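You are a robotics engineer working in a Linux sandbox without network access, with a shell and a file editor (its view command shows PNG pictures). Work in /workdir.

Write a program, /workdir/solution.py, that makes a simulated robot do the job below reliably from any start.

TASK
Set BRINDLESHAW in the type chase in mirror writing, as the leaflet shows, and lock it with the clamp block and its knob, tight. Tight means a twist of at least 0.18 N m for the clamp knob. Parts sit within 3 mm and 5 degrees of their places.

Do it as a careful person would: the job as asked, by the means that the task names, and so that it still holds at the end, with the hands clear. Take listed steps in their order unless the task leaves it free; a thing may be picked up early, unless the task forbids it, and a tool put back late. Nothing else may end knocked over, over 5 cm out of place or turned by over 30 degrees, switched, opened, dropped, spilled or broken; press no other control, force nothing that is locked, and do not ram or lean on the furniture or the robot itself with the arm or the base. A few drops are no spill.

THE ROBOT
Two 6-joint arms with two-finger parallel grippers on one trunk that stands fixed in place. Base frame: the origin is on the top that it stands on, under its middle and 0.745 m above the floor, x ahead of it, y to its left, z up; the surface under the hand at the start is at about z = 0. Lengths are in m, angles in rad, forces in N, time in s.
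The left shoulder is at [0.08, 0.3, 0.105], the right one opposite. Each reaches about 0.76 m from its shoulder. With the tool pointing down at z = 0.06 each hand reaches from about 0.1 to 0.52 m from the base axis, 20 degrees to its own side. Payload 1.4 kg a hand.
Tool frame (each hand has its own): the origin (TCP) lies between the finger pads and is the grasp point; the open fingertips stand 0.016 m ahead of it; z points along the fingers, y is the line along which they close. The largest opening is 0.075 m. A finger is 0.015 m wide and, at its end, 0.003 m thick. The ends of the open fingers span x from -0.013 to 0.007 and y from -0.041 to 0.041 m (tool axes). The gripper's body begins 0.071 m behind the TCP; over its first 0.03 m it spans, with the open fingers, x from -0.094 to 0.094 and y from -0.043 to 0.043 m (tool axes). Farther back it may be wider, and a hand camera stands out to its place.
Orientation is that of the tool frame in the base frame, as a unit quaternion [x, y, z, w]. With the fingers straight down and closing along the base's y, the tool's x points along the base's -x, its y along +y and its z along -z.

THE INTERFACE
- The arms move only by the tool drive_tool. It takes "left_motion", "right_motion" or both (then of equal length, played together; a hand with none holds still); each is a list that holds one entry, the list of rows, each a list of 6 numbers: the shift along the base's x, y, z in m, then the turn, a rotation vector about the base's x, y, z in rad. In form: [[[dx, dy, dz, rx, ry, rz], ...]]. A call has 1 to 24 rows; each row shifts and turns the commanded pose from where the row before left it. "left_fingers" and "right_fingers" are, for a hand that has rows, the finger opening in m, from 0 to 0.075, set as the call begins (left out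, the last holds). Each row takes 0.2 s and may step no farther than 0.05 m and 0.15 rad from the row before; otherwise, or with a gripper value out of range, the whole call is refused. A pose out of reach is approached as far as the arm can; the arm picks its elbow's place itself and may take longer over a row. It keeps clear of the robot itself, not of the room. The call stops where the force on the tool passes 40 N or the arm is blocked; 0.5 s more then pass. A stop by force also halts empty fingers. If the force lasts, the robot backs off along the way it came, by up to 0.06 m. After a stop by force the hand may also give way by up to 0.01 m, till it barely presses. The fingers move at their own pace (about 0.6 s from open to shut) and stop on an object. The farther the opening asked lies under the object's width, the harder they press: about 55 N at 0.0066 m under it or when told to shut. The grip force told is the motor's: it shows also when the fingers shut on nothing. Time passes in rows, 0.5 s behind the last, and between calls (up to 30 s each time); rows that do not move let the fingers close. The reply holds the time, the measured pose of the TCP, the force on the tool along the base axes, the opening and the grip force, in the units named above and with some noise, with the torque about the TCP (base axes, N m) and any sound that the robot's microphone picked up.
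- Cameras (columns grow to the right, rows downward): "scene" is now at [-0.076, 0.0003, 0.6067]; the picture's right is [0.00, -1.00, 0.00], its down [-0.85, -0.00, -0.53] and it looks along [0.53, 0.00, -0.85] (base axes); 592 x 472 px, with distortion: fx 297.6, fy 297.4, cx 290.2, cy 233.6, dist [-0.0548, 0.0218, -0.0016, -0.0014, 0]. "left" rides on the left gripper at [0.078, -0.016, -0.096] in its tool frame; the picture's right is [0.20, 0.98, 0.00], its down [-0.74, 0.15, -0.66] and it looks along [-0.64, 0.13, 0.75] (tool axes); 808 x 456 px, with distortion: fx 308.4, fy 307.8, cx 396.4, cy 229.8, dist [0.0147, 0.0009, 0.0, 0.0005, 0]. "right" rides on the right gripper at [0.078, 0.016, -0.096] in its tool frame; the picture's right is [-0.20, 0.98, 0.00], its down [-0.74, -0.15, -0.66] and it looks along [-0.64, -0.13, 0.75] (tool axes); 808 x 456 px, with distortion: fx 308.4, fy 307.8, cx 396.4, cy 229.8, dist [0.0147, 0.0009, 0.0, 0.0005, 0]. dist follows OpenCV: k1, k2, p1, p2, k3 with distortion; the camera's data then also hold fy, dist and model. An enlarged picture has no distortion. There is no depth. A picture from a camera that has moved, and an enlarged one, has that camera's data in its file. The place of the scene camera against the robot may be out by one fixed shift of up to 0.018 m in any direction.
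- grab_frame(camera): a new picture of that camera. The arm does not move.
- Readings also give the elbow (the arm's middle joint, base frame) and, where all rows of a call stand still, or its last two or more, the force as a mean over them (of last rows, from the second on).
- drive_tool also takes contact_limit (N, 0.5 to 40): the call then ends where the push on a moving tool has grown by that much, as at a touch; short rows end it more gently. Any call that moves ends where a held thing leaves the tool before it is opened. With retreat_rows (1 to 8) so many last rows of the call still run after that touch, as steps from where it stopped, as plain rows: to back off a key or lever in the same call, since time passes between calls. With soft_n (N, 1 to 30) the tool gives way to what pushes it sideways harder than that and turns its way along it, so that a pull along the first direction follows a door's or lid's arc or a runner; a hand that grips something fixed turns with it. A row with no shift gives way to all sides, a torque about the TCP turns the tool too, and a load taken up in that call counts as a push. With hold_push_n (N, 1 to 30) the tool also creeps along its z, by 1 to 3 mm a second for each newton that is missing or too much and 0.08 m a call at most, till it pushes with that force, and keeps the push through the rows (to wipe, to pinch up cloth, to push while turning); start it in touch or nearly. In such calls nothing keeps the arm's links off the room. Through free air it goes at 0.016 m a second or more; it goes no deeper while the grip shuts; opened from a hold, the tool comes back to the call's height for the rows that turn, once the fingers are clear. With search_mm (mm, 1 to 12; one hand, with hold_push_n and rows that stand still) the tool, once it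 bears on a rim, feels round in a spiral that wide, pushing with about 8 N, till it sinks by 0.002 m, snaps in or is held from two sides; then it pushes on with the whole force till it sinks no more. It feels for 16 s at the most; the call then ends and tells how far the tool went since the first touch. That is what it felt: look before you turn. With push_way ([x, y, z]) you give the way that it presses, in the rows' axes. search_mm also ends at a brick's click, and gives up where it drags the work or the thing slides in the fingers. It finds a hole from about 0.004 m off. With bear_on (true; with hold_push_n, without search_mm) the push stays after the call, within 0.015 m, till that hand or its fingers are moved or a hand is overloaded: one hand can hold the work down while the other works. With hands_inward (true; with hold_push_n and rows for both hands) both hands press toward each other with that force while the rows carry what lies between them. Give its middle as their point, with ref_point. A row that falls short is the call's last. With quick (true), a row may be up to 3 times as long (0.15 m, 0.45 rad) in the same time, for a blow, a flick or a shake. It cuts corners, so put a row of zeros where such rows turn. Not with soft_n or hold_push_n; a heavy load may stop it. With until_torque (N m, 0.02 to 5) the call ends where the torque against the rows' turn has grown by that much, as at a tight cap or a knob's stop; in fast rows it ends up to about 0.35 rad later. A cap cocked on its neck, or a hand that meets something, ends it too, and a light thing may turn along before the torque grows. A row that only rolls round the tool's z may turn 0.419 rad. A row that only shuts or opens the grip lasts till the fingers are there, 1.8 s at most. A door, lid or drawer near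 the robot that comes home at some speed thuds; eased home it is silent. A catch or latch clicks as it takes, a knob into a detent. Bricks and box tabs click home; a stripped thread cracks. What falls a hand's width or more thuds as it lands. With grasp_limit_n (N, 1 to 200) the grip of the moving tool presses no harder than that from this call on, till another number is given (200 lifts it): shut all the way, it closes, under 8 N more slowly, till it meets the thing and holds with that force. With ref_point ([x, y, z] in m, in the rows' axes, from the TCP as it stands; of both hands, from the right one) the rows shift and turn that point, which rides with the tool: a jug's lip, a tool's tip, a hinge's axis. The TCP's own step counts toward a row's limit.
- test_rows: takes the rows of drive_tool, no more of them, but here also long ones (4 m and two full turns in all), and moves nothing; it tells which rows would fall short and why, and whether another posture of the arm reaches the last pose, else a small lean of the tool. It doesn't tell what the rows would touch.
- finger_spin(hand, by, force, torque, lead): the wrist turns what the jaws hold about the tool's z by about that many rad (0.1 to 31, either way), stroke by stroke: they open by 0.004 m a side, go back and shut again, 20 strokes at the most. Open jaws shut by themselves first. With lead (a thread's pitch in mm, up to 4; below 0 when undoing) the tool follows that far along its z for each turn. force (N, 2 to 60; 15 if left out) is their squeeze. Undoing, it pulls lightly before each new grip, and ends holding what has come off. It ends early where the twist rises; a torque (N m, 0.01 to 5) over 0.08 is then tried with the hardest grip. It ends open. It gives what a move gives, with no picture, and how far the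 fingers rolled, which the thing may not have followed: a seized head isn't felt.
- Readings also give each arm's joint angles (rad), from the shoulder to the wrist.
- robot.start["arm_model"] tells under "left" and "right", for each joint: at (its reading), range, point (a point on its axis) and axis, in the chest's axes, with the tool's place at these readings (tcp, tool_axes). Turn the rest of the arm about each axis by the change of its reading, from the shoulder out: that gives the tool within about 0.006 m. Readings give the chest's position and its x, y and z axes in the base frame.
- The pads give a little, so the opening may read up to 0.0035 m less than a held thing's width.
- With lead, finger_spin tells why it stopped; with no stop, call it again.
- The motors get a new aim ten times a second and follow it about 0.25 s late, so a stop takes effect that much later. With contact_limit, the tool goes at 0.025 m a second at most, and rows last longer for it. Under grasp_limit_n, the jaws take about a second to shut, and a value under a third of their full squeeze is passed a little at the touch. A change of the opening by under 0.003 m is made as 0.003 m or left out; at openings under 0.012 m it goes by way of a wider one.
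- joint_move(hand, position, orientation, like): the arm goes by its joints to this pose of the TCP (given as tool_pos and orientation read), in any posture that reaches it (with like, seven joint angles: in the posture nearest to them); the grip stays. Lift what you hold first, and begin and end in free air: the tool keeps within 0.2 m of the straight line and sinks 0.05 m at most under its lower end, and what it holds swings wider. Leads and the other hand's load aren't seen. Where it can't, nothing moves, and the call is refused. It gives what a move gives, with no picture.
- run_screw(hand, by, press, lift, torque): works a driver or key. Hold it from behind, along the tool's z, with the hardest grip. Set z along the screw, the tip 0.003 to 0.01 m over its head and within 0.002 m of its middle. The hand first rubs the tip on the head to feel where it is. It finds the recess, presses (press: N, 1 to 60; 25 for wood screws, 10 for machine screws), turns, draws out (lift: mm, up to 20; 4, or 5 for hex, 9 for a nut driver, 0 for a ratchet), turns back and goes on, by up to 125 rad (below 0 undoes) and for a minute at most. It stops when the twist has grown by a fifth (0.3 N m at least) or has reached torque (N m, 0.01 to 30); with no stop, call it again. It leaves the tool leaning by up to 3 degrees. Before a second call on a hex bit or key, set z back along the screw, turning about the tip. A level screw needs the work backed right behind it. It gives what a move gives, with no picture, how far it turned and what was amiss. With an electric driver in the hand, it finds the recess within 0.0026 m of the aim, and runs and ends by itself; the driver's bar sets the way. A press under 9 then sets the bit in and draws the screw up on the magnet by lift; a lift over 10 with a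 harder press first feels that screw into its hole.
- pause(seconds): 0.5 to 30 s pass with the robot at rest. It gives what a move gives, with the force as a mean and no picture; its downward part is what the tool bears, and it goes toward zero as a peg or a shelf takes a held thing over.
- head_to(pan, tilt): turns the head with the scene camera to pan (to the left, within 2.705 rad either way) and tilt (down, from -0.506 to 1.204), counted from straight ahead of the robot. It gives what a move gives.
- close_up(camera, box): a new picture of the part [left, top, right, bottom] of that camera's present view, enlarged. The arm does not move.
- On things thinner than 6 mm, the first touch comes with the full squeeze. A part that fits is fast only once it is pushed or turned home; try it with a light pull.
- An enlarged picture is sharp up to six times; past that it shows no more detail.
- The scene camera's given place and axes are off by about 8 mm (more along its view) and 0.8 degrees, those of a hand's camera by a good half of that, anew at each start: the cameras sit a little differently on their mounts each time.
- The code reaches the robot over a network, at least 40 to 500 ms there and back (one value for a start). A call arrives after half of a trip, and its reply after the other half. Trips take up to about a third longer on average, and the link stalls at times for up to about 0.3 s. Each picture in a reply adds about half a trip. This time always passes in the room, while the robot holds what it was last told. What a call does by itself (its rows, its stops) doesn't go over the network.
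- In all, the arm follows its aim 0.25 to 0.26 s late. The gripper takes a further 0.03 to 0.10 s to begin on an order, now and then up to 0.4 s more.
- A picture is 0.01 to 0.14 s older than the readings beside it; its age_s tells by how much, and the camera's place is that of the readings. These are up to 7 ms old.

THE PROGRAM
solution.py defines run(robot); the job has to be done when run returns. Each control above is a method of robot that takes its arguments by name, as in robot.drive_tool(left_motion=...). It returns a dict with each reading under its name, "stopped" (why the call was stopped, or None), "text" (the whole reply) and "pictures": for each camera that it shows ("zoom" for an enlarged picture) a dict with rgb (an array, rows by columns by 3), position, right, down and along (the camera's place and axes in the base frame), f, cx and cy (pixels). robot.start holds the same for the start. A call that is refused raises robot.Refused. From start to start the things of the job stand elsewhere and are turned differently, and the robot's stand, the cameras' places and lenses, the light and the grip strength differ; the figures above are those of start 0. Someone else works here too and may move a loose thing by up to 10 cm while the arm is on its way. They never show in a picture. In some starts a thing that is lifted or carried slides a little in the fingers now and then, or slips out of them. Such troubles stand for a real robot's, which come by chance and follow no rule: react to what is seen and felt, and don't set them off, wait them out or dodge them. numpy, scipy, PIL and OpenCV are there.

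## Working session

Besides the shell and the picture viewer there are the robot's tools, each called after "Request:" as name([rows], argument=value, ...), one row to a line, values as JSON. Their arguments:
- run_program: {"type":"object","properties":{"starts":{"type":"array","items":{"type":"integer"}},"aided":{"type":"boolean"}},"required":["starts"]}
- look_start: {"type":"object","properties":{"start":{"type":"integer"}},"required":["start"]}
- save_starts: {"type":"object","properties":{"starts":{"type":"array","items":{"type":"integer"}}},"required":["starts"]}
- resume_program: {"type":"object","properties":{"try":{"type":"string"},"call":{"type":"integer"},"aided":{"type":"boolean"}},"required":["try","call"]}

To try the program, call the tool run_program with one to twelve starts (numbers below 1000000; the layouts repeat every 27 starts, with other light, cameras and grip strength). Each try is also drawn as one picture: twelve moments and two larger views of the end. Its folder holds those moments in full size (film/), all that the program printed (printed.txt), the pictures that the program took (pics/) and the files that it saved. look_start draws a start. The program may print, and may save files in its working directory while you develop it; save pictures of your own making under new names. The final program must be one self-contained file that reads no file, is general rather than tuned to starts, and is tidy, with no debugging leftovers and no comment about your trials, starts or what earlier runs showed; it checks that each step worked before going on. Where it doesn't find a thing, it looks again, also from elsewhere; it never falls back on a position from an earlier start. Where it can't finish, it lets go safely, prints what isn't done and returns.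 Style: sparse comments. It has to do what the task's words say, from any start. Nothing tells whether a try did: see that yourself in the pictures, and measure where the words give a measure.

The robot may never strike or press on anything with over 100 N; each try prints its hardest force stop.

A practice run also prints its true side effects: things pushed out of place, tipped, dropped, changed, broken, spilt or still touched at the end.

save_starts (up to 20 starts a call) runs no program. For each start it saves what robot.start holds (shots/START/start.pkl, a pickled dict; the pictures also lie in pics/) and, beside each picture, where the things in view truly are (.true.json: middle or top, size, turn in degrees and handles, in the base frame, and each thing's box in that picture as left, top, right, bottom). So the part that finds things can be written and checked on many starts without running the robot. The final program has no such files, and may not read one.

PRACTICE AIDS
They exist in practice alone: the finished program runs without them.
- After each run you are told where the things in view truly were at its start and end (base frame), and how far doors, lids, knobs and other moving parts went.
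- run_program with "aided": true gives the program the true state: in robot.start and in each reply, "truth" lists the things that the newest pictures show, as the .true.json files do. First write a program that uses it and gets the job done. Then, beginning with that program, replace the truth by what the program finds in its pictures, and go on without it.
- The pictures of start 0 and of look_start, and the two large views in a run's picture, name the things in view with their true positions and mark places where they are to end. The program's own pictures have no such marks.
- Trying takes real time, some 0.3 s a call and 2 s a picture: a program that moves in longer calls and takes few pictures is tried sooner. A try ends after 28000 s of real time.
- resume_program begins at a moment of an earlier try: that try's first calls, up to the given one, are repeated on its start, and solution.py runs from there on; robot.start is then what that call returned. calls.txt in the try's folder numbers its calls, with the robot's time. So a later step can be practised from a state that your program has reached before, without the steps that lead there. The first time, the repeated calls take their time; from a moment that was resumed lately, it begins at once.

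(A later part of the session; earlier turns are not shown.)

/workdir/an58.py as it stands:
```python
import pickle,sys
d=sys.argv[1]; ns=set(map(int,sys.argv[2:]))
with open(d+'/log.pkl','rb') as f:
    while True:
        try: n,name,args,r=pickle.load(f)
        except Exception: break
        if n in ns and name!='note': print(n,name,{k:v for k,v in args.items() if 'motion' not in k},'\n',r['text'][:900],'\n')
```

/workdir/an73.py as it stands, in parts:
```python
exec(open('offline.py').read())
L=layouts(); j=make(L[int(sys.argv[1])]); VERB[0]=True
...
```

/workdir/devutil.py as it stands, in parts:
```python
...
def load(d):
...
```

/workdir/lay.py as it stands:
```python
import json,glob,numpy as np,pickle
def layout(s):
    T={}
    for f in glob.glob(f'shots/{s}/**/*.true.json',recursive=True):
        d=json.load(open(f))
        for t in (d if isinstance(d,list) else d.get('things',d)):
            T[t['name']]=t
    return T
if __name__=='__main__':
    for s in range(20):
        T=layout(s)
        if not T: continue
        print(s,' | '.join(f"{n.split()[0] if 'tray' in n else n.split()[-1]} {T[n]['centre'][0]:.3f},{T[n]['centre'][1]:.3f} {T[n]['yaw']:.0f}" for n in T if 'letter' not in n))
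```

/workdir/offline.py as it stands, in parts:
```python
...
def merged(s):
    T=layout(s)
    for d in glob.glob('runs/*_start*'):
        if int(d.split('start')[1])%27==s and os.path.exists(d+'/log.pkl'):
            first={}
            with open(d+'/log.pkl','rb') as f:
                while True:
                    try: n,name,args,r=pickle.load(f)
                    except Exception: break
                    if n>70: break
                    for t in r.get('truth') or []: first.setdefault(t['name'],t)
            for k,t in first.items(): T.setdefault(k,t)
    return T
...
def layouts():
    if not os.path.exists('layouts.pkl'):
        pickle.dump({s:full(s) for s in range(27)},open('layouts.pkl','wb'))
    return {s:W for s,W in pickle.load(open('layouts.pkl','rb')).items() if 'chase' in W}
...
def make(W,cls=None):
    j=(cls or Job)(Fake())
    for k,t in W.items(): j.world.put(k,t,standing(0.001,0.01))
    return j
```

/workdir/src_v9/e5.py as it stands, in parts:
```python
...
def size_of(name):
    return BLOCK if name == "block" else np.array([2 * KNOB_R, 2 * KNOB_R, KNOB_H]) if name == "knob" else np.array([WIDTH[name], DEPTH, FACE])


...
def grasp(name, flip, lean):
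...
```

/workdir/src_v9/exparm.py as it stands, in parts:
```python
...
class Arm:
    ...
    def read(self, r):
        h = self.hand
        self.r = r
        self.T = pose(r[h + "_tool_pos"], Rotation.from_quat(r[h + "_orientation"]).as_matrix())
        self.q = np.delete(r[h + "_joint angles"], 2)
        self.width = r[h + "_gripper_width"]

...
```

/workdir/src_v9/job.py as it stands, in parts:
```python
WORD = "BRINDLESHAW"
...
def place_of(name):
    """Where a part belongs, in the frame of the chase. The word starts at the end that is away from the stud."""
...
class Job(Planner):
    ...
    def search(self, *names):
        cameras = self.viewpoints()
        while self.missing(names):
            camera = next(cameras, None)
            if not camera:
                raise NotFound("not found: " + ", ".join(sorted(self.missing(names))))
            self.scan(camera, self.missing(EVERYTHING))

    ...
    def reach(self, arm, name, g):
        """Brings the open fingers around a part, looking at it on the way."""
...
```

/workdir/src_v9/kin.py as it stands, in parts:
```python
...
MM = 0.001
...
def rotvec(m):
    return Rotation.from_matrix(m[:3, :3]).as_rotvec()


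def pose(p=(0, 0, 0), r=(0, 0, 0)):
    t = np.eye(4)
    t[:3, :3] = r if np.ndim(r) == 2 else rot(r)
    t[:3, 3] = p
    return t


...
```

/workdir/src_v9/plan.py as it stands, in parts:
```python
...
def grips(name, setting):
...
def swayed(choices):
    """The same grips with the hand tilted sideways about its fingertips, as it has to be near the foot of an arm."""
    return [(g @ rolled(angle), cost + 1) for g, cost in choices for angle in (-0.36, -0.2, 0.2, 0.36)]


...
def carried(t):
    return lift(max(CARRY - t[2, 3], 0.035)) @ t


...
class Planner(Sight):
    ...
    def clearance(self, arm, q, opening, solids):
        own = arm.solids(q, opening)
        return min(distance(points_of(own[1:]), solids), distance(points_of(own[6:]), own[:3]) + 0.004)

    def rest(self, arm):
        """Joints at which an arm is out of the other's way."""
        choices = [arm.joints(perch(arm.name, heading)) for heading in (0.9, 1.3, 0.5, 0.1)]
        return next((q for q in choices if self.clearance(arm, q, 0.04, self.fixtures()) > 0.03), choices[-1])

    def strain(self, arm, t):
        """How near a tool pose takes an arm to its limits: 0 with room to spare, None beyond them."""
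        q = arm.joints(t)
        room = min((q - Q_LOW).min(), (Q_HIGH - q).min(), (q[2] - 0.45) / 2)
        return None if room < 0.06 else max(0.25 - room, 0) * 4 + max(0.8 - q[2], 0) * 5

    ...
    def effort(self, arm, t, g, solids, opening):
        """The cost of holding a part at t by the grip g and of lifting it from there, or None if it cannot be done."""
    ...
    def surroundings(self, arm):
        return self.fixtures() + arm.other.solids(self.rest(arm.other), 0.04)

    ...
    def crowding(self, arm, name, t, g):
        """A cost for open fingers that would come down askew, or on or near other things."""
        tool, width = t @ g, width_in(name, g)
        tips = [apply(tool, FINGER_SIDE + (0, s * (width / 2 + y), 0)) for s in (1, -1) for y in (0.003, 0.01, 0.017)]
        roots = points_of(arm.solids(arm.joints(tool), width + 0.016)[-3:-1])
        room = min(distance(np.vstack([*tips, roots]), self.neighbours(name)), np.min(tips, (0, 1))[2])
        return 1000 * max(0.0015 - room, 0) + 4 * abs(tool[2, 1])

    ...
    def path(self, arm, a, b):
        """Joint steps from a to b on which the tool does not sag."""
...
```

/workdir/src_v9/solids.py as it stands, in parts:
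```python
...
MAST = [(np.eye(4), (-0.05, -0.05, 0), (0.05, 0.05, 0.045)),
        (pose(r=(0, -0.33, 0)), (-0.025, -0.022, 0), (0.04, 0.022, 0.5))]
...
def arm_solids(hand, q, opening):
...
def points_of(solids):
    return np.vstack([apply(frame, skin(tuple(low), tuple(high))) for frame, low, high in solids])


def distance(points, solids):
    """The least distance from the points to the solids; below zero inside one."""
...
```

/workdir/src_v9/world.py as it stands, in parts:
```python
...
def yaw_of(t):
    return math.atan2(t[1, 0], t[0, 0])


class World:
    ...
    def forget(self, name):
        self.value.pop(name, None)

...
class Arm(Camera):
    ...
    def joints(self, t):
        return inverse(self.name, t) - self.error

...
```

```bash
cd /workdir && cat src/world.py
```

```text
class Trouble(Exception):
    pass


class NotFound(Trouble):
    pass


class Stopped(Trouble):
    pass


def standing(shift, turn):
    return np.array([shift, shift, 0.3 * MM, 0.004, 0.004, turn])


def lift(z):
    return pose((0, 0, z))


def yaw_of(t):
    return math.atan2(t[1, 0], t[0, 0])


class World:
    """One Gaussian belief over the errors of the arms and the head and the poses of the things."""
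    NOISE = np.diag([0.25 * MM] * 3 + [0.003] * 3) ** 2

    def __init__(self):
        self.value, self.slot, self.cov = {}, {}, np.zeros((0, 0))

    def __getitem__(self, name):
        return self.value[name]

    def __contains__(self, name):
        return name in self.value

    def things(self):
        return {name: t for name, t in self.value.items() if isinstance(name, str)}

    def put(self, name, value, spread):
        if name not in self.slot:
            self.slot[name] = slice(len(self.cov), len(self.cov) + 6)
            self.cov = np.pad(self.cov, (0, 6))
        s = self.slot[name]
        self.cov[s], self.cov[:, s] = 0, 0
        self.cov[s, s] = np.diag(spread) ** 2
        self.value[name] = value

    def loosen(self, name, spread, keep=1.0):
        s = self.slot[name]
        self.cov[s] *= keep
        self.cov[:, s] *= keep
        self.cov[s, s] += np.diag(spread) ** 2

    def forget(self, name):
        self.value.pop(name, None)

    def seen_from(self, camera, t, name=None):
        """How the pose in which a camera sees a thing at t depends on the belief, and its covariance."""
        h = np.zeros((6, len(self.cov)))
        if name:
            h[:, self.slot[name]] = np.eye(6)
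        for key, (speeds, spins) in camera.errors(t[:3, 3]).items():
            h[:, self.slot[key]] = -np.hstack([speeds @ t[:3, :3], spins @ t[:3, :3]]).T
        return h, h @ self.cov @ h.T + self.NOISE

    def tie(self, name, arm):
        """Lets a thing that an arm has put down share that arm's errors."""
        s, h = self.slot[name], -np.diag([1, 1, 0, 0, 0, 1]) @ self.seen_from(arm, self[name])[0]
        h[:, s] = np.eye(6)
        self.cov[s] = h @ self.cov
        self.cov[:, s] = self.cov @ h.T

    def surprise(self, camera, name, fit):
        _, s = self.seen_from(camera, self[name], name)
        d = difference(self[name], fit.pose, np.zeros(3))
        return d @ np.linalg.solve(np.eye(6) + fit.info @ s, fit.info @ d)

    def observe(self, camera, name, fit):
        h, s = self.seen_from(camera, self[name], name)
        after = np.linalg.inv(np.linalg.inv(s) + fit.info)
        gain = self.cov @ h.T @ np.linalg.inv(s)
        step = gain @ after @ (fit.info @ difference(self[name], fit.pose, np.zeros(3)) + fit.pull)
        self.cov -= gain @ (s - after) @ gain.T
        for key, value in self.value.items():
            part = step[self.slot[key]]
            self.value[key] = value + part if value.ndim == 1 else shifted(value, part, np.zeros(3))
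            if value.ndim == 1:
                self.loosen(key, 0.1 * np.abs(part))


class Camera:
    def __init__(self, robot, world, name):
        self.robot, self.world, self.name = robot, world, name
        self.whole = View(robot.start["pictures"][name], self)

    def picture(self, at=None, size=0.0):
        """The whole picture, or a close-up that reaches at least size around a point of the room."""
        if at is None:
            return self.robot.grab_frame(camera=self.name)["pictures"][self.name]
        v = self.whole
        depth = max(apply(inv(self.eye), at)[2], 0.05)
        half = np.clip(size * v.f[0] / depth, v.h / 12, v.h / 2 - 1) * np.array([v.w / v.h, 1])
        middle = np.clip(v.project(at), half, (v.w, v.h) - half)
        box = [int(side) for side in np.r_[middle - half, middle + half]]
        return self.robot.close_up(camera=self.name, box=box)["pictures"]["zoom"]


class Head(Camera):
    def __init__(self, robot, world):
        super().__init__(robot, world, "scene")
        self.told = None
        world.put(("head", "shift"), np.zeros(6), [0.008] * 3 + [0.002] * 3)
        world.put(("head", "mount"), np.zeros(6), [0.006, 0.006, 0.012, 0.014, 0.014, 0.014])

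    @property
    def eye(self):
        shift, mount = self.world["head", "shift"], self.world["head", "mount"]
        return pose(shift[:3], shift[3:]) @ self.told @ pose(mount[:3], mount[3:])

    def errors(self, point):
        def free(t):
            axes = t[:3, :3].T
            return np.vstack([axes, np.cross(axes, point - t[:3, 3])]), np.vstack([0 * axes, axes])
        return {("head", "shift"): free(np.eye(4)), ("head", "mount"): free(self.eye)}

    def turn(self, pan):
        self.robot.head_to(pan=pan, tilt=1.05)
        self.robot.pause(seconds=0.5)
        self.world.loosen(("head", "mount"), [0.001] * 3 + [0.003] * 3)

    def view(self, at=None, size=0.0):
        pic = self.picture(at, size)
        u, _, v = np.linalg.svd(np.column_stack([pic["right"], pic["down"], pic["along"]]))
        self.told = pose(pic["position"], u @ v)
        return View(pic, self)


class Arm(Camera):
    """Moves one arm through joint space, allowing for the offsets and the friction of its joints."""
    OFFSET = np.radians([[-0.5, 0.5, 0.5, 2.0, 1.0, 0.0], [1.2, 1.0, 1.2, 2.0, 2.0, 3.0]])
    PLAY = np.array([0.003, 0.002, 0.0025, 0.004, 0.004, 0.004])
    BAND = np.array([0.0046, 0.0092, 0.009, 0.007, 0.0068, 0.0077])

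    def __init__(self, robot, world, hand):
        super().__init__(robot, world, hand)
        world.put((hand, "offset"), *self.OFFSET.copy())
        world.put((hand, "play"), np.zeros(6), self.PLAY)
        self.q = np.delete(robot.start[hand + "_joint angles"], 2)
        self.read(robot.start)
        self.anchor(self.q, False)
        self.band, self.sag = self.BAND.copy(), np.zeros(6)
        self.lens, self.calibrated = nominal_lens(hand), False
        self.holds, self.in_hand, self.other = None, None, None

    def read(self, reply):
        h = self.name
        q = inverse(h, pose(reply[h + "_tool_pos"], Rotation.from_quat(reply[h + "_orientation"]).as_matrix()))
        told = np.delete(reply[h + "_joint angles"], 2)
        if np.abs(q - told).max() > 0.02:
            q = told
        moved = np.linalg.norm(q - self.q)
        keep = 0.92 * math.exp(-moved)
        self.world.value[h, "play"] *= keep
        self.world.loosen((h, "play"), self.PLAY * math.sqrt(1 - keep ** 2), keep)
        self.world.loosen((h, "offset"), self.PLAY * 0.2 * math.sqrt(moved))
        self.q, self.opening, self.squeeze = q, reply[h + "_gripper_width"], reply[h + "_grip_force"]
        self.twist = reply[h + "_ft_torque"][2]

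    @property
    def error(self):
        return self.world[self.name, "offset"] + self.world[self.name, "play"]

    @property
    def tool(self):
        return forward(self.name, self.q + self.error)

    @property
    def eye(self):
        return self.tool @ self.lens

    def errors(self, point):
        s, frames = SIDE[self.name], chain(self.name, self.q + self.error)[:6]
        local = ((0, 0, -s), (0, 1, 0), (0, 1, 0), (0, 1, 0), (-s, 0, 0), (0, 0, -s))
        axes = np.array([f[:3, :3] @ axis for f, axis in zip(frames, local)])
        moves = np.cross(axes, point - np.array([f[:3, 3] for f in frames])), axes
        return {(self.name, "offset"): moves, (self.name, "play"): moves}

    def solids(self, q=None, opening=None):
        q = self.q if q is None else q
        return arm_solids(self.name, q + self.error, round(self.opening if opening is None else opening, 3))

    def joints(self, t):
        return inverse(self.name, t) - self.error

    def anchor(self, aim, known):
        self.aim, self.commanded, self.aim_known = aim.copy(), forward(self.name, aim), known

    def row_to(self, q):
        t, before = forward(self.name, q), self.commanded
        return np.r_[t[:3, 3] - before[:3, 3], rotvec(t[:3, :3] @ before[:3, :3].T)]

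    def rows(self, aims):
        """The rows to a series of joint aims. Rows count to four decimals, so each makes up for what the last lost."""
        for aim in np.clip(aims, Q_LOW + 0.015, Q_HIGH - 0.015):
            n = int(max(np.linalg.norm(self.row_to(aim).reshape(2, 3), axis=1) / (0.035, 0.13))) + 1
            for self.aim in np.linspace(self.aim, aim, n + 1)[1:]:
                row = self.row_to(self.aim).round(4)
                self.commanded = pose(self.commanded[:3, 3] + row[:3], rot(row[3:]) @ self.commanded[:3, :3])
                yield row.tolist()

    def drive(self, aims, fingers=None, **options):
        """Plays joint aims, and tells why it stopped, if it did."""
        if fingers is not None:
            options[self.name + "_fingers"] = float(fingers)
        rows = self.rows(aims)
        while motion := list(islice(rows, 24)):
            try:
                reply = self.robot.drive_tool(**{self.name + "_motion": [motion]}, **options)
                self.read(reply)
                stop = reply["stopped"] or next((key for key in reply if "out of reach" in key), None)
            except self.robot.Refused as refusal:
                stop = f"refused: {refusal}"
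            if not stop and np.abs(self.aim - self.q).max() > 0.12:
                stop = "the arm did not follow"
            if stop:
                note("STOPPED", stop, (self.aim - self.q) * 1e3)
                for arm in (self, self.other):
                    arm.anchor(arm.q, False)
                return stop
        return None

    def reset_aim(self):
        """Rows are relative; in free air this ties them to a known pose again."""
        if not self.aim_known:
            aim = np.clip(self.q, Q_LOW + 0.03, Q_HIGH - 0.03)
            t = forward(self.name, aim)
            with suppress(self.robot.Refused):
                self.read(self.robot.joint_move(
                    hand=self.name, position=t[:3, 3].tolist(), like=np.insert(aim, 2, 0).tolist(),
                    orientation=Rotation.from_matrix(t[:3, :3]).as_quat().tolist()))
                self.anchor(aim, True)
            note("reset aim", self.aim_known, (self.q - aim) * 1e3)

    def move(self, aims, **options):
        stop = self.drive(aims, **options)
        if stop:
            raise Stopped(stop)

    def lead(self, way):
        return self.sag + np.sign(way) * self.band

    def straight(self, t, pace=0.005):
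        """Joint aims for a straight way from where the tool is to t, each leading its joint by the friction."""
        here = self.tool
        turn = rotvec(t[:3, :3] @ here[:3, :3].T)
        n = int(max(np.linalg.norm(t[:3, 3] - here[:3, 3]) / pace, np.linalg.norm(turn) / (8 * pace))) + 1
        qs = [self.joints(pose(here[:3, 3] + s * (t[:3, 3] - here[:3, 3]), rot(s * turn) @ here[:3, :3]))
              for s in np.arange(1, n + 1) / n]
        way = (qs[-1] - self.q) * (np.abs(qs[-1] - self.q) > 0.003)
        return [q + self.lead(way) for q in qs + qs[-1:]]

    def along(self, poses):
        """Joint aims through a series of tool poses."""
        qs = np.array([self.joints(t) for t in poses])
        ways = np.gradient(qs, axis=0)
        aims = qs + self.sag + self.band * np.tanh(ways / 0.002)
        return [*aims, aims[-1]]

    def line(self, t, pace=0.005, **options):
        self.move(self.straight(t, pace), **options)

    def settle(self, t, tolerance=0.6 * MM, tries=4):
        """Brings the tool down to rest at t, each joint always arriving from the same side."""
        goal = self.joints(t)
        way = goal - self.joints(lift(0.012) @ t)
        way[[0, 4, 5]] = 0.02, 0.03, 0.03
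        way = np.sign(way) * np.maximum(np.abs(way), 0.02)
        for _ in range(tries):
            goal = self.joints(t)
            back = goal - way + self.lead(-way)
            self.move([back, back] + [goal - s * way + self.lead(way) for s in (0.75, 0.5, 0.25, 0, 0)])
            late = np.clip(goal - self.q, -0.008, 0.008)
            self.sag = np.clip(self.sag + 0.3 * late, -0.02, 0.02)
            self.band = np.clip(self.band + 0.1 * np.sign(way) * late, 0.5 * self.BAND, 1.6 * self.BAND)
            miss = (self.tool - t)[:3, 3]
            note("settle", miss * 1e3, late * 1e3)
            if np.linalg.norm(miss[:2]) < tolerance:
                break

    def dip(self, depth):
        """Lowers the tool onto something. Far out, only the shoulder moves; other joints would drag it aside."""
        reach = np.linalg.norm(self.tool[:2, 3] - chain(self.name, self.q)[1][:2, 3])
        aims = np.tile(self.aim, (4, 1))
        aims[:, 1] = self.q[1] + self.lead(1)[1] + np.array([1, 2, 3, 3]) / 3 * depth / reach
        self.drive(aims if reach > 0.3 else self.straight(lift(-depth) @ self.tool, 0.003))

    def relax(self):
        self.drive([self.q + self.sag] * 2)

    def grip(self, opening, rows=4, **options):
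        return self.drive([self.aim] * rows, fingers=opening, **options)

    def view(self, at=None, size=0.0):
        view = View(self.picture(at, size), self)
        view.hidden = finger_mask(view, self.tool, self.opening)
        return view

    def calibrate(self):
        """Finds where the camera sits on the hand from the fingertips in its picture."""
        view = View(self.picture(apply(self.tool, (0, 0, 0.008)), 0.033), self)
        cov = np.diag([0.005] * 3 + [0.012] * 3) ** 2
        fit = track([view], lambda eye: finger_edges(self.opening), self.tool, cov, self.lens[:3, 3], 70)
        note("lens", fit.support, difference(self.tool, fit.pose, np.zeros(3)) * U)
        if fit.support > 0.7:
            self.lens, self.calibrated = inv(fit.pose) @ self.eye, True
```

```bash
cd /workdir && awk '$1>=680 && $1<=693' runs/036_start110/notes.txt | grep -v "settle\|verify" | cut -c1-170; for d in runs/0[123]*_start*; do s=${d##*start}; if [ $((s % 27)) = 2 ] && [ -f $d/notes.txt ]; then echo $d; grep -E "(relay|direct) block|out of reach" $d/notes.txt | head -3| cut -c1-120; fi; done; grep -l "out of reach\|blocked" runs/0[23]*/notes.txt; ls runs/036_start110/pics | awk -F_ '$1>=690 && $1<=702'
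```

```text
681 held W 1 0.78 50 [ 0.2 -0.0 -0.1 -0.1 -0.1  0.1]
681 follow chase 0.78 0.67 346 [ 0.1  0.1 -0.1 -0.0  0.1  0.0]
681    truth chase [ 8.1 -4.0 -0.4  1.7] 
681 IN CHASE [ 1.0  0.2 -0.3] [ 0.3 -1.1 -0.2]
681 slide 0.4 6.6 [ 0.2 -0.3] [ 0.3 -1.1 -0.2]
687 follow chase 0.87 0.95 362 [-1.1  0.7 -0.5  0.1  0.2 -0.0]
687    truth chase [ 8.1 -4.0 -0.4  1.7] 
687 follow W 0.86 0.86 89 [ 0.3  0.3 -1.4  0.2 -0.4  0.2]
687    truth W [ 8.6 -4.3  0.1  1.4] 
687 misjudged -0.7
687 SET W [ 0.8  0.2 -0.0 -0.6 -0.1 -0.3]
687 relay block left 2.58 [ 3.0 -0.0 -0.9] 0.4 [ 220.0 -220.0]
687 route right 0 15 0.025
689 route left 0 32 0.02
692 follow block 0.92 0.86 148 [-3.3 -1.2  1.8  0.2  1.1  0.3]
692    truth block [ 3.4 -6.2  0.0  1.8] 
runs/010_start29
runs/011_start29
runs/016_start2
runs/019_start2
runs/023_start2
704 relay block left 2.57 [ 3.0 -0.0 -0.9] 0.62 [ 200.0 -260.0]
712 STOPPED left hand out of reach, approached as far as the arm can [ 11.4  29.3  58.9 -74.7  19.8   0.3]
712 TROUBLE left hand out of reach, approached as far as the arm can
runs/036_start110
687 relay block left 2.58 [ 3.0 -0.0 -0.9] 0.4 [ 220.0 -220.0]
700 STOPPED left hand out of reach, approached as far as the arm can [  2.0  22.7  20.4 -27.6   0.8   2.0]
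700 TROUBLE Stopped('left hand out of reach, approached as far as the arm can')
runs/020_start14/notes.txt
runs/020_start6/notes.txt
runs/023_start2/notes.txt
runs/024_start0/notes.txt
runs/024_start14/notes.txt
runs/024_start7/notes.txt
runs/027_start59/notes.txt
runs/029_start96/notes.txt
runs/034_start3/notes.txt
runs/036_start110/notes.txt
693_right.json
693_right.png
694_zoom.json
694_zoom.png
695_zoom.json
695_zoom.png
696_zoom.json
696_zoom.png
698_zoom.json
698_zoom.png
700_zoom.json
700_zoom.png
```

```bash
cd /workdir && for f in 020_start14 020_start6 023_start2 024_start0 024_start14 024_start7 027_start59 029_start96; do echo $f; grep -E "STOPPED.*(out of reach|blocked)" runs/$f/notes.txt | cut -c1-150; done; awk '$1>=704 && $1<=740' runs/023_start2/notes.txt | grep -E "relay|direct|TROUBLE|gripped"; python3 an58.py runs/036_start110 700 711 718 727 734 760 762 767 | grep -E "left_tool_pos|left_orientation|left_joint a|out of reach|blocked|right_joint a" | cut -c1-200
```

```text
020_start14
211 STOPPED right hand out of reach, approached as far as the arm can [  9.5  15.8  22.5 -30.6  22.6  18.7]
218 STOPPED right hand out of reach, approached as far as the arm can [ 13.0   9.2  22.3 -24.5  17.8  18.0]
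225 STOPPED right hand out of reach, approached as far as the arm can [ 15.2   5.1  24.2 -30.0  17.8  22.2]
239 STOPPED right hand out of reach, approached as far as the arm can [  0.0  22.1  44.7 -58.9  -2.1  -0.9]
247 STOPPED right hand out of reach, approached as far as the arm can [ 12.9   9.0  20.9 -23.3  16.3  23.8]
259 STOPPED right hand out of reach, approached as far as the arm can [ -4.9  10.0  48.7 -56.4  -7.4 -15.2]
267 STOPPED right hand out of reach, approached as far as the arm can [  4.7  14.0  26.2 -31.6  18.6  16.1]
278 STOPPED right hand out of reach, approached as far as the arm can [ -3.6  11.0  39.5 -47.8  -7.7 -11.3]
020_start6
722 STOPPED right hand out of reach, approached as far as the arm can [-12.3   2.7  32.8 -26.2  -2.1  -9.6]
023_start2
712 STOPPED left hand out of reach, approached as far as the arm can [ 11.4  29.3  58.9 -74.7  19.8   0.3]
024_start0
536 STOPPED left hand out of reach, approached as far as the arm can [ 411.5    2.3  178.8   -6.8  316.9 -247.8]
539 STOPPED left hand out of reach, approached as far as the arm can [  238.3  -269.7   351.2  -378.5   418.1 -1068.0]
024_start14
304 STOPPED left hand out of reach, approached as far as the arm can [ -2.2  30.6  14.3 -44.6   5.7  -4.1]
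923 STOPPED right hand out of reach, approached as far as the arm can [ 24.6  26.1  26.1 -39.7  24.1  30.3]
024_start7
160 STOPPED left hand out of reach, approached as far as the arm can [  43.8  107.0   92.7 -156.8   34.5   61.2]
027_start59
510 STOPPED left hand out of reach, approached as far as the arm can [-10.9 -17.9  23.3 -17.4  23.0  57.0]
520 STOPPED left hand out of reach, approached as far as the arm can [ 25.0  37.4  69.2 -67.0  37.3  41.4]
029_start96
410 STOPPED left hand out of reach, approached as far as the arm can [  2.6  20.2  22.9 -28.2   2.8   4.9]
704 relay block left 2.57 [ 3.0 -0.0 -0.9] 0.62 [ 200.0 -260.0]
712 TROUBLE left hand out of reach, approached as far as the arm can
715 relay block left 4.36 [ 3.0 -0.0 -0.9] 0.62 [ 200.0 -260.0]
725 gripped 0.02 48.9
736 direct block right 0.41 [3.1 0.0 0.3]
left_tool_pos: [0.138, -0.2378, 0.0468]
left_orientation: [0.812, 0.483, -0.282, 0.166]
left_joint angles: [1.342, 0.763, 0.0, 1.157, 0.691, 1.143, -0.609]
left hand out of reach, approached as far as the arm can: row 4 (row 4: the arm would meet the robot's body; short by 0.005 m and 0.0 rad)
right_joint angles: [-0.934, -0.103, 0.0, 1.812, 1.459, 1.545, 0.019]
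left_tool_pos: [0.1378, -0.2383, 0.0498]
left_orientation: [0.812, 0.483, -0.283, 0.164]
left_joint angles: [1.342, 0.766, 0.0, 1.138, 0.709, 1.143, -0.609]
left hand out of reach, approached as far as the arm can: row 4 (row 4: the arm would meet the robot's body; short by 0.005 m and 0.0 rad)
right_joint angles: [-0.934, -0.101, 0.0, 1.81, 1.459, 1.545, 0.019]
left_tool_pos: [0.1381, -0.2368, 0.0729]
left_orientation: [0.795, 0.498, -0.241, 0.251]
left_joint angles: [1.391, 0.613, 0.0, 1.342, 0.513, 1.323, -0.543]
left hand out of reach, approached as far as the arm can: row 4 (row 4: the arm would meet the robot's body; short by 0.005 m and 0.0 rad)
right_joint angles: [-0.934, -0.101, 0.0, 1.81, 1.459, 1.545, 0.021]
left_tool_pos: [0.1385, -0.2383, 0.0603]
left_orientation: [0.812, 0.481, -0.285, 0.165]
left_joint angles: [1.34, 0.761, 0.0, 1.107, 0.744, 1.138, -0.614]
left hand out of reach, approached as far as the arm can: row 7 (row 7: the arm would meet the robot's body; short by 0.004 m and 0.0 rad)
right_joint angles: [-0.934, -0.101, 0.0, 1.808, 1.461, 1.546, 0.021]
left_tool_pos: [0.1382, -0.2366, 0.0712]
left_orientation: [0.793, 0.5, -0.24, 0.251]
left_joint angles: [1.393, 0.613, 0.0, 1.351, 0.504, 1.328, -0.538]
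left hand out of reach, approached as far as the arm can: row 4 (row 4: the arm would meet the robot's body; short by 0.004 m and 0.0 rad)
right_joint angles: [-0.934, -0.101, 0.0, 1.808, 1.461, 1.546, 0.021]
left_tool_pos: [0.138, -0.2391, 0.0531]
left_orientation: [0.811, 0.482, -0.284, 0.168]
left_joint angles: [1.342, 0.763, 0.0, 1.134, 0.71, 1.143, -0.607]
left hand out of reach, approached as far as the arm can: row 4 (row 4: the arm would meet the robot's body; short by 0.004 m and 0.0 rad)
right_joint angles: [-0.935, -0.099, 0.0, 1.806, 1.461, 1.546, 0.023]
left_tool_pos: [0.1373, -0.2379, 0.0526]
left_orientation: [0.812, 0.483, -0.283, 0.165]
left_joint angles: [1.344, 0.763, 0.0, 1.134, 0.716, 1.143, -0.607]
right_joint angles: [-0.934, -0.099, 0.0, 1.806, 1.461, 1.546, 0.021]
stopped in row 3 (left hand): the arm was blocked (ar 
left_tool_pos: [0.1378, -0.237, 0.0691]
left_orientation: [0.793, 0.499, -0.242, 0.251]
left_joint angles: [1.391, 0.614, 0.0, 1.358, 0.496, 1.323, -0.539]
left hand out of reach, approached as far as the arm can: row 4 (row 4: the arm would meet the robot's body; short by 0.004 m and 0.0 rad)
right_joint angles: [-0.934, -0.099, 0.0, 1.806, 1.461, 1.546, 0.021]
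```

View /workdir/runs/036_start110/film.png

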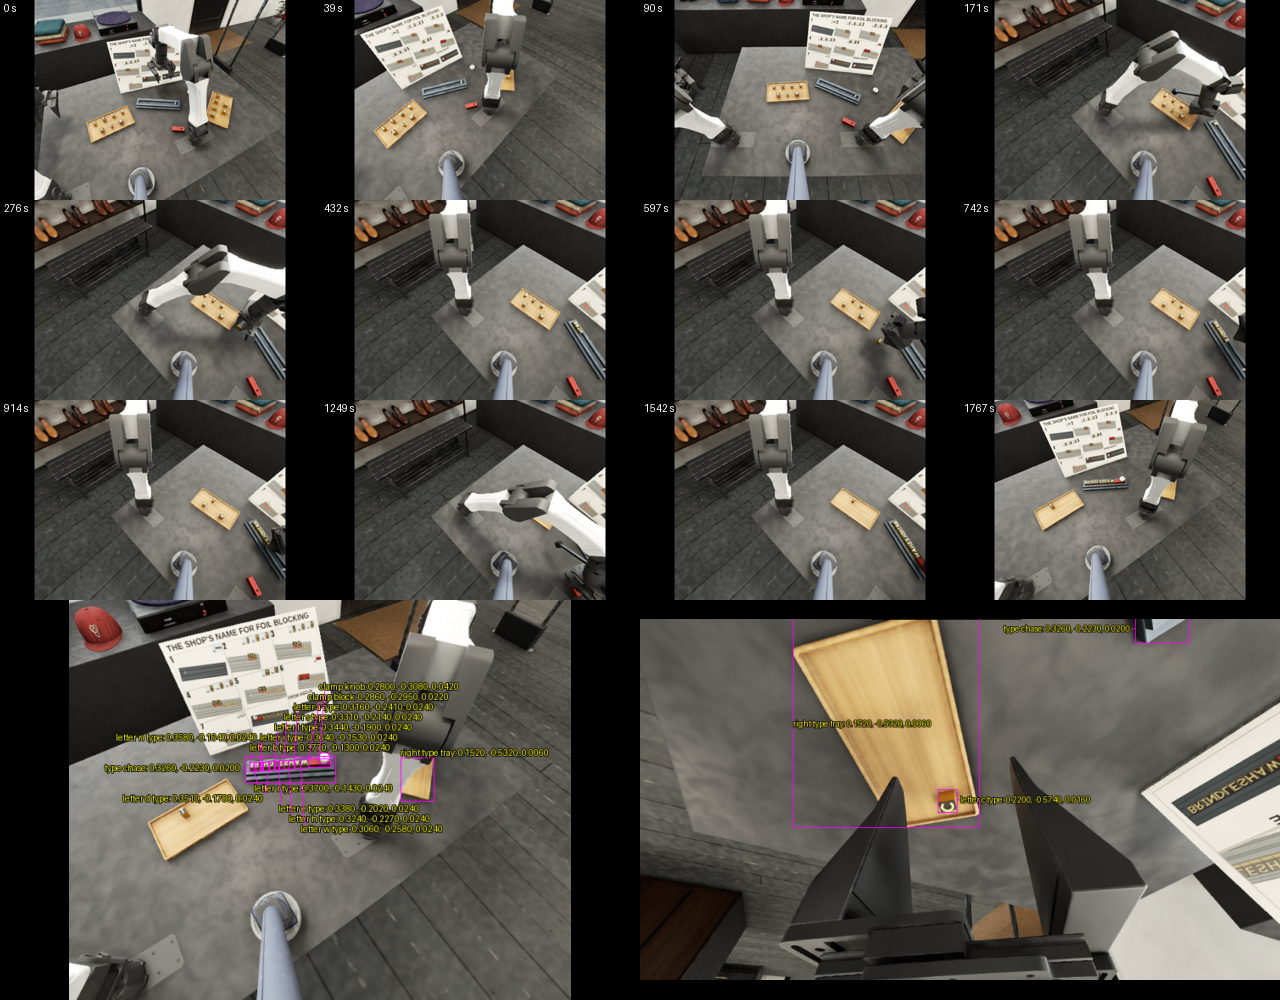

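```bash
cd /workdir && cat > an74.py <<'EOF'
exec(open('offline.py').read())
import devutil,re
for d in sorted(glob.glob('runs/0[123]*_start*')):
    if not os.path.exists(d+'/notes.txt') or not re.search('out of reach|blocked',open(d+'/notes.txt').read()): continue
    with open(d+'/log.pkl','rb') as f:
        while True:
            try: n,name,args,r=pickle.load(f)
            except Exception: break
            tx=r.get('text','')
            m=re.search(r'(left|right) hand out of reach.*',tx)
            if not m: continue
            h=m.group(1); o='left' if h=='right' else 'right'
            q=np.delete(r[h+'_joint angles'],2); qo=np.delete(r[o+'_joint angles'],2)
            own=arm_solids(h,q,round(r[h+'_gripper_width'],3)); oth=arm_solids(o,qo,0.04)
            names=['mastfoot','mast']+[f'o{k}' for k in range(len(oth))]
            pairs=sorted((round(1e3*min(distance(points_of([a]),[b]),distance(points_of([b]),[a]))),i,nm) for i,a in enumerate(own) if i for nm,b in zip(names,MAST+oth))
            selfp=round(1e3*distance(points_of(own[6:]),own[:3]))
            print(d[5:],n,h,q.round(2),re.sub(r'row \d+: ','',m.group(0).split('(')[-1])[:50],pairs[:3],'self',selfp)
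EOF
python3 an74.py; cat src/e13.py
```

```text
019_start5 535 left [-0.26 -0.46  2.47  1.2   1.52  0.96] the arm would meet the robot's body; short by 0.00 [(190, 2, 'mast'), (197, 8, 'mastfoot'), (204, 3, 'mast')] self 2
020_start14 211 right [ 0.88 -0.47  2.53  1.14  1.33  1.38] the arm would meet the robot's body; short by 0.00 [(70, 8, 'mast'), (78, 11, 'mastfoot'), (80, 10, 'mastfoot')] self 21
020_start14 218 right [ 0.88 -0.46  2.53  1.13  1.34  1.38] the arm would meet the robot's body; short by 0.00 [(70, 8, 'mast'), (79, 11, 'mastfoot'), (80, 10, 'mastfoot')] self 21
020_start14 225 right [ 0.88 -0.46  2.53  1.14  1.34  1.38] the arm would meet the robot's body; short by 0.00 [(70, 8, 'mast'), (79, 11, 'mastfoot'), (80, 10, 'mastfoot')] self 21
020_start14 239 right [ 1.27 -0.5   2.52  1.05  1.18 -1.35] the arm would meet the robot's body; short by 0.00 [(58, 10, 'mastfoot'), (63, 9, 'mastfoot'), (70, 11, 'mastfoot')] self 31
020_start14 247 right [ 0.87 -0.46  2.53  1.13  1.33  1.37] the arm would meet the robot's body; short by 0.00 [(71, 8, 'mast'), (78, 11, 'mastfoot'), (80, 10, 'mastfoot')] self 21
020_start14 259 right [ 1.27 -0.49  2.51  1.05  1.18 -1.33] the arm would meet the robot's body; short by 0.00 [(58, 10, 'mastfoot'), (63, 9, 'mastfoot'), (70, 11, 'mastfoot')] self 31
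020_start14 267 right [ 0.87 -0.47  2.52  1.14  1.32  1.37] the arm would meet the robot's body; short by 0.00 [(71, 8, 'mast'), (78, 11, 'mastfoot'), (80, 10, 'mastfoot')] self 21
020_start14 278 right [ 1.43 -0.45  2.5   1.03  1.34 -1.19] the arm would meet the robot's body; short by 0.00 [(50, 9, 'mastfoot'), (55, 10, 'mastfoot'), (62, 7, 'mast')] self 34
020_start6 722 right [-1.53 -0.39  2.51  0.95  1.6   0.96] the arm would meet the robot's body; short by 0.00 [(170, 2, 'mast'), (195, 3, 'mast'), (209, 1, 'mast')] self 37
023_start2 712 left [ 1.34  0.76  1.11  0.74  1.14 -0.61] the arm would meet the robot's body; short by 0.00 [(11, 7, 'o1'), (12, 9, 'o0'), (20, 10, 'o0')] self 229
024_start0 536 left [ 1.73 -0.14  2.22  1.2   1.78 -0.65] the arm would meet the robot's body; short by 0.00 [(35, 7, 'mast'), (38, 5, 'mast'), (45, 4, 'mast')] self 45
024_start0 539 left [ 1.74 -0.14  2.22  1.2   1.78 -0.68] the arm would meet the robot's body; short by 0.00 [(33, 7, 'mast'), (39, 5, 'mast'), (45, 4, 'mast')] self 49
024_start14 304 left [ 2.24  0.09  2.44  1.07  2.06 -0.74] the arm would meet the robot's body; short by 0.00 [(36, 9, 'mastfoot'), (37, 4, 'mast'), (45, 5, 'mast')] self 29
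024_start14 923 right [-1.38 -0.44  2.48  1.12  1.54  0.95] the arm would meet the robot's body; short by 0.00 [(159, 2, 'mast'), (184, 3, 'mast'), (207, 1, 'mast')] self 18
024_start7 160 left [ 1.83 -0.27  2.53  1.05  2.18 -1.26] the arm would meet the robot's body; short by 0.01 [(47, 7, 'mastfoot'), (47, 9, 'mastfoot'), (70, 6, 'mastfoot')] self 41
027_start59 510 left [ 0.21 -0.45  2.37  1.3   1.54 -0.96] the arm would meet the robot's body; short by 0.00 [(214, 9, 'mastfoot'), (216, 1, 'mastfoot'), (220, 7, 'mastfoot')] self 7
027_start59 520 left [-0.29 -0.53  2.49  1.22  1.53  1.2 ] the arm would meet the robot's body; short by 0.01 [(181, 2, 'mast'), (194, 8, 'mastfoot'), (195, 3, 'mast')] self -3
029_start96 410 left [ 1.52  0.1   2.01  1.02  1.62 -1.82] the arm would meet the robot's body; short by 0.00 [(16, 7, 'mast'), (33, 10, 'mastfoot'), (39, 6, 'mast')] self 170
034_start3 461 right [ 1.35 -0.35  2.62  0.79  1.08  0.81] the arm would meet the robot's body; short by 0.00 [(27, 9, 'mastfoot'), (33, 10, 'mastfoot'), (38, 7, 'mastfoot')] self 29
036_start110 700 left [ 1.34  0.76  1.16  0.69  1.14 -0.61] the arm would meet the robot's body; short by 0.00 [(11, 7, 'o0'), (11, 7, 'o1'), (12, 9, 'o0')] self 234
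036_start110 711 left [ 1.34  0.77  1.14  0.71  1.14 -0.61] the arm would meet the robot's body; short by 0.00 [(10, 7, 'o1'), (11, 9, 'o0'), (13, 7, 'o0')] self 232
036_start110 718 left [ 1.39  0.61  1.34  0.51  1.32 -0.54] the arm would meet the robot's body; short by 0.00 [(8, 9, 'o0'), (10, 7, 'o1'), (14, 10, 'o0')] self 255
036_start110 727 left [ 1.34  0.76  1.11  0.74  1.14 -0.61] the arm would meet the robot's body; short by 0.00 [(10, 7, 'o1'), (12, 9, 'o0'), (20, 10, 'o0')] self 229
036_start110 734 left [ 1.39  0.61  1.35  0.5   1.33 -0.54] the arm would meet the robot's body; short by 0.00 [(8, 9, 'o0'), (9, 7, 'o1'), (14, 10, 'o0')] self 256
036_start110 760 left [ 1.34  0.76  1.13  0.71  1.14 -0.61] the arm would meet the robot's body; short by 0.00 [(10, 7, 'o1'), (11, 9, 'o0'), (15, 7, 'o0')] self 232
036_start110 767 left [ 1.39  0.61  1.36  0.5   1.32 -0.54] the arm would meet the robot's body; short by 0.00 [(8, 9, 'o0'), (9, 7, 'o1'), (14, 10, 'o0')] self 257


def run(robot):
    job = Job(robot)
    arm = job.arms[1]
    job.park(job.arms[0])
    start = perch("right", 0.0, 0.2, 0.12)
    seen = set()
    for opening in (0.075, 0.04, 0.02):
        job.go(arm, arm.joints(start), opening)
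        arm.grip(opening)
        for yaw, lean in ((-90, 0), (-90, -0.18), (-90, -0.35), (90, -0.35), (90, 0), (180, 0), (180, 0.3), (180, -0.35), (-135, 0)):
            for z in (0.032, 0.075):
                out = []
                for r in (0.16, 0.14, 0.13, 0.12, 0.11, 0.10, 0.09, 0.08, 0.07):
                    t = pose((0.06 + r, -0.3, z), rot((0, 0, math.radians(yaw))) @ rot((math.pi, 0, 0)) @ rot((0, lean, 0)))
                    q = inverse("right", t)
                    own = arm_solids("right", q, opening)
                    d = distance(points_of(own[6:]), own[:3])
                    reply = robot.test_rows(right_motion=[[arm.row_to(q).round(4).tolist()]])
                    text = reply["text"]
                    key = "".join(c for c in text if not c.isdigit())[:60]
                    if key not in seen:
                        seen.add(key)
                        note("TEXT", text)
                    out.append(f"{r}:{d * 1e3:.0f}:{list(seen).index(key) if 0 else len(text)}")
                    note("RAW", opening, yaw, lean, z, r, round(d * 1e3), text[:300].replace("\n", " "))
    job.head.turn(-1.1)
    job.go(arm, arm.joints(pose((0.06 + 0.135, -0.3, 0.07), rot((0, 0, -math.pi / 2)) @ rot((math.pi, 0, 0)))), 0.04)
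    for k, (at, size) in enumerate((((0.11, -0.3, 0.1), 0.13), ((0.11, -0.3, 0.1), 0.2))):
        v = job.head.view(at, size)
        im = np.ascontiguousarray(v.rgb[:, :, ::-1].astype(np.uint8))
        cv2.imwrite(f"base{k}.png", im)
    left = job.arms[0]
    for k, t in enumerate((pose((0.16, -0.08, 0.13), rot((0, 0, -math.pi / 2)) @ rot((0, math.pi - 0.75, 0))),)):
        job.go(left, left.joints(t), 0.075)
        for j, v in enumerate((left.view(), left.view((0.11, -0.3, 0.1), 0.13))):
            im = np.ascontiguousarray(v.rgb[:, :, ::-1].astype(np.uint8))
            cv2.imwrite(f"side{j}.png", im)
            _pickle.dump((v.rgb, v.eye, v.f, v.c, v.dist, arm.q + arm.error, arm.opening), open(f"side{j}.pkl", "wb"))
```

```bash
cd /workdir && cat > an75.py <<'EOF'
exec(open('offline.py').read())
L=layouts(); j=make(L[2]); name='block'
for c in WORD: j.world.forget(c); j.row[c]=place_of(c)
t=j.world[name]; print(t[:3,3], math.degrees(yaw_of(t)), size_of(name))
rows=[]
for arm in j.arms:
    sol=j.surroundings(arm)
    for g,cost in grips(name,False)+swayed(grips(name,False)):
        st=[j.strain(arm,x@g) for x in (t,carried(t))]
        if None in st: continue
        room=[j.clearance(arm,arm.joints(x@g),0.036,sol) for x in (t,carried(t))]
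        e=j.effort(arm,t,g,sol,0.036)
        rows.append((round(min(room)*1e3),arm.name,round(cost,2),None if e is None else round(e,2),round(j.crowding(arm,name,t,g),2),np.round(np.array(room)*1e3),rotvec(g).round(1),(g[:3,3]*1e3).round(),arm.joints(t@g).round(2)))
for r in sorted(rows,key=lambda r:-r[0])[:14]: print(*r)
print(j.rest(j.arms[1]))
EOF
python3 an75.py; grep TEXT runs/032*/notes.txt | cut -c1-600
```

```text
[ 0.139 -0.247  0.   ] 59.99999999999999 [0.06  0.021 0.021]
17 left 2.0 1.05 0.0 [17. 17.] [ 3.  -0.  -0.9] [23.  0. 25.] [ 1.34  0.81  1.11  0.73  1.16 -0.68]
7 left 3.0 None 0.66 [ 7. 16.] [ 2.8  0.1 -0.8] [23.  3. 25.] [ 1.4   0.67  1.37  0.46  1.35 -0.59]
0 left 1.5 None 0.0 [-0. -0.] [ 3.  -0.  -0.9] [ 4.  0. 25.] [ 1.36  0.88  0.99  0.77  1.18 -0.65]
-1 left 3.0 None 5.38 [-1. 11.] [ 2.7  0.1 -0.8] [23.  5. 24.] [ 1.45  0.61  1.52  0.29  1.52 -0.53]
-1 right 1.8 None 5.79 [-1. -1.] [0.  3.1 0.6] [15. -5. 23.] [ 0.42 -0.2   2.46  1.05  1.27 -0.66]
-5 right 1.6 None 6.25 [-5. -5.] [-0.1 -2.8 -0.5] [-4. -5. 24.] [ 0.5   0.    2.39  1.13  1.4  -0.54]
-5 right 1.8 None 5.79 [-5. -4.] [0.  3.1 0.6] [-23.  -5.  23.] [ 0.27 -0.31  2.55  1.12  1.3  -0.82]
-7 right 1.65 None 6.19 [-7. -1.] [-0.1  2.8  0.5] [-4. -5. 24.] [ 0.07 -0.49  2.61  1.11  1.07 -1.08]
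-7 right 2.1 None 6.25 [-7. -2.] [-0.1 -2.8 -0.5] [15. -5. 24.] [ 0.54  0.06  2.33  1.13  1.38 -0.5 ]
-8 left 2.5 None 5.38 [-8. -6.] [ 2.7  0.1 -0.8] [ 4.  5. 24.] [ 1.47  0.67  1.42  0.32  1.54 -0.51]
-8 left 2.15 None 6.19 [-8. -5.] [ 2.7  0.1 -0.5] [23.  5. 24.] [ 1.5   0.76  1.21  0.64  1.66 -0.57]
-10 right 1.3 None 5.79 [-10.   2.] [0.  3.1 0.6] [-4. -5. 23.] [ 0.35 -0.26  2.51  1.08  1.28 -0.73]
-10 right 2.1 None 6.25 [-10.   1.] [-0.1 -2.8 -0.5] [-23.  -5.  24.] [ 0.44 -0.06  2.45  1.14  1.42 -0.59]
-11 left 2.5 None 0.66 [-11.   0.] [ 2.8  0.1 -0.8] [ 4.  3. 25.] [ 1.42  0.73  1.27  0.5   1.37 -0.56]
[-0.891 -0.11   1.794  1.405  1.553 -0.   ]
6 TEXT every row is in reach
9 TEXT right hand would fall short: row 1 (row 1: the arm would meet the robot's body; short by 0.015 m and 0.192 rad; no clear posture reaches the last pose from here; it does with the tool turned by [-0.192, 0.192, 0.0] rad about the base axes)
```

```bash
cd /workdir && cat > an76.py <<'EOF'
exec(open('offline.py').read())
L=layouts(); j=make(L[2]); name='block'
for c in WORD: j.world.forget(c); j.row[c]=place_of(c)
t=j.world[name]
rows=[]
for arm in j.arms:
    sol=j.surroundings(arm)
    for turn0 in np.arange(4)*math.pi/2:
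      for dturn in (-0.5,-0.25,0,0.25,0.5):
        for lean in (-0.68,-0.58,-0.35,0,0.3,0.5):
          for x in (-0.024,0.024,0.019):
            g=pose((x,0,0),(0,0,dturn))@grasp(name,turn0,lean,False,13*MM)
            if turn0%math.pi>0.1 and (x!=0.019 or dturn): continue
            if turn0%math.pi>0.1: g=grasp(name,turn0,lean,False,13*MM)
            st=[j.strain(arm,x_@g) for x_ in (t,carried(t))]
            if None in st: continue
            op=0.075 if turn0%math.pi>0.1 else 0.04
            room=[j.clearance(arm,arm.joints(x_@g),op,sol) for x_ in (t,carried(t))]
            e=j.effort(arm,t,g,sol,op)
            rows.append((round(min(room)*1e3),arm.name,round(turn0,1),dturn,lean,x,None if e is None else round(e,2),round(max(st),2),arm.joints(t@g).round(2)))
for r in sorted(rows,key=lambda r:-r[0])[:22]: print(*r)
print()
for r in sorted([r for r in rows if r[1]=='right'],key=lambda r:-r[0])[:10]: print(*r)
EOF
python3 an76.py
```

```text
41 left 0.0 -0.25 -0.68 0.024 0.25 0.15 [ 1.29  0.83  1.08  0.8   0.97 -0.95]
36 left 0.0 -0.25 -0.68 0.019 0.44 0.22 [ 1.29  0.85  1.05  0.81  0.97 -0.95]
32 left 0.0 0 -0.68 0.024 0.33 0 [ 1.31  0.72  1.29  0.56  1.09 -0.67]
30 left 0.0 -0.25 -0.58 0.024 1.52 1.15 [ 1.31  0.89  0.95  0.93  1.06 -0.96]
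27 left 0.0 0 -0.68 0.019 0.45 0 [ 1.32  0.74  1.27  0.57  1.09 -0.66]
26 left 0.0 -0.25 -0.58 0.019 2.02 1.54 [ 1.32  0.91  0.91  0.94  1.06 -0.95]
26 left 0.0 0.25 -0.68 0.024 0.48 0 [ 1.34  0.66  1.42  0.4   1.24 -0.41]
22 left 0.0 0 -0.58 0.024 0.6 0.02 [ 1.33  0.79  1.14  0.72  1.16 -0.68]
22 left 0.0 0.5 -0.68 0.024 0.58 0 [ 1.38  0.62  1.49  0.31  1.41 -0.18]
21 left 0.0 0.25 -0.68 0.019 0.6 0 [ 1.35  0.67  1.4   0.41  1.24 -0.41]
17 left 0.0 0 -0.58 0.019 1.05 0.09 [ 1.34  0.81  1.11  0.73  1.16 -0.68]
17 left 0.0 0.25 -0.58 0.024 0.98 0 [ 1.36  0.73  1.26  0.58  1.29 -0.43]
17 left 0.0 0.5 -0.68 0.019 0.99 0 [ 1.38  0.64  1.47  0.32  1.42 -0.17]
17 left 3.1 -0.5 0.5 0.024 2.62 1.63 [1.2  1.02 0.86 1.13 1.06 1.76]
16 left 0.0 0.5 -0.58 0.024 1.13 0 [ 1.38  0.7   1.32  0.5   1.43 -0.18]
12 left 0.0 0.25 -0.58 0.019 1.57 0 [ 1.36  0.74  1.23  0.59  1.29 -0.42]
11 left 0.0 0.5 -0.58 0.019 1.71 0 [ 1.39  0.71  1.29  0.51  1.44 -0.18]
7 right 3.1 0.5 0 0.024 None 0 [ 0.9  -0.45  2.57  0.97  1.55 -0.66]
3 right 3.1 0.5 0 0.019 None 0 [ 0.89 -0.48  2.58  0.99  1.55 -0.66]
1 right 3.1 0.5 0.5 0.024 None 0.26 [ 1.11  0.07  2.38  1.1   1.76 -0.39]
0 right 3.1 -0.5 0.5 0.024 None 0.4 [0.62 0.15 2.28 1.15 1.52 0.06]
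0 right 3.1 -0.25 0.5 0.024 None 0.4 [ 0.75  0.15  2.28  1.15  1.58 -0.05]

7 right 3.1 0.5 0 0.024 None 0 [ 0.9  -0.45  2.57  0.97  1.55 -0.66]
3 right 3.1 0.5 0 0.019 None 0 [ 0.89 -0.48  2.58  0.99  1.55 -0.66]
1 right 3.1 0.5 0.5 0.024 None 0.26 [ 1.11  0.07  2.38  1.1   1.76 -0.39]
0 right 3.1 -0.5 0.5 0.024 None 0.4 [0.62 0.15 2.28 1.15 1.52 0.06]
0 right 3.1 -0.25 0.5 0.024 None 0.4 [ 0.75  0.15  2.28  1.15  1.58 -0.05]
0 right 3.1 0.5 0.3 0.024 None 0.03 [ 1.06 -0.14  2.45  1.04  1.7  -0.48]
-1 right 3.1 0.5 0.3 0.019 None 0.05 [ 1.06 -0.16  2.47  1.05  1.7  -0.48]
-1 right 3.1 0.5 0.5 0.019 None 0.26 [ 1.11  0.05  2.4   1.1   1.76 -0.39]
-4 right 3.1 -0.5 0.5 0.019 None 0.39 [0.62 0.14 2.3  1.15 1.53 0.05]
-4 right 3.1 -0.25 0.5 0.019 None 0.39 [ 0.74  0.14  2.3   1.15  1.58 -0.06]
```

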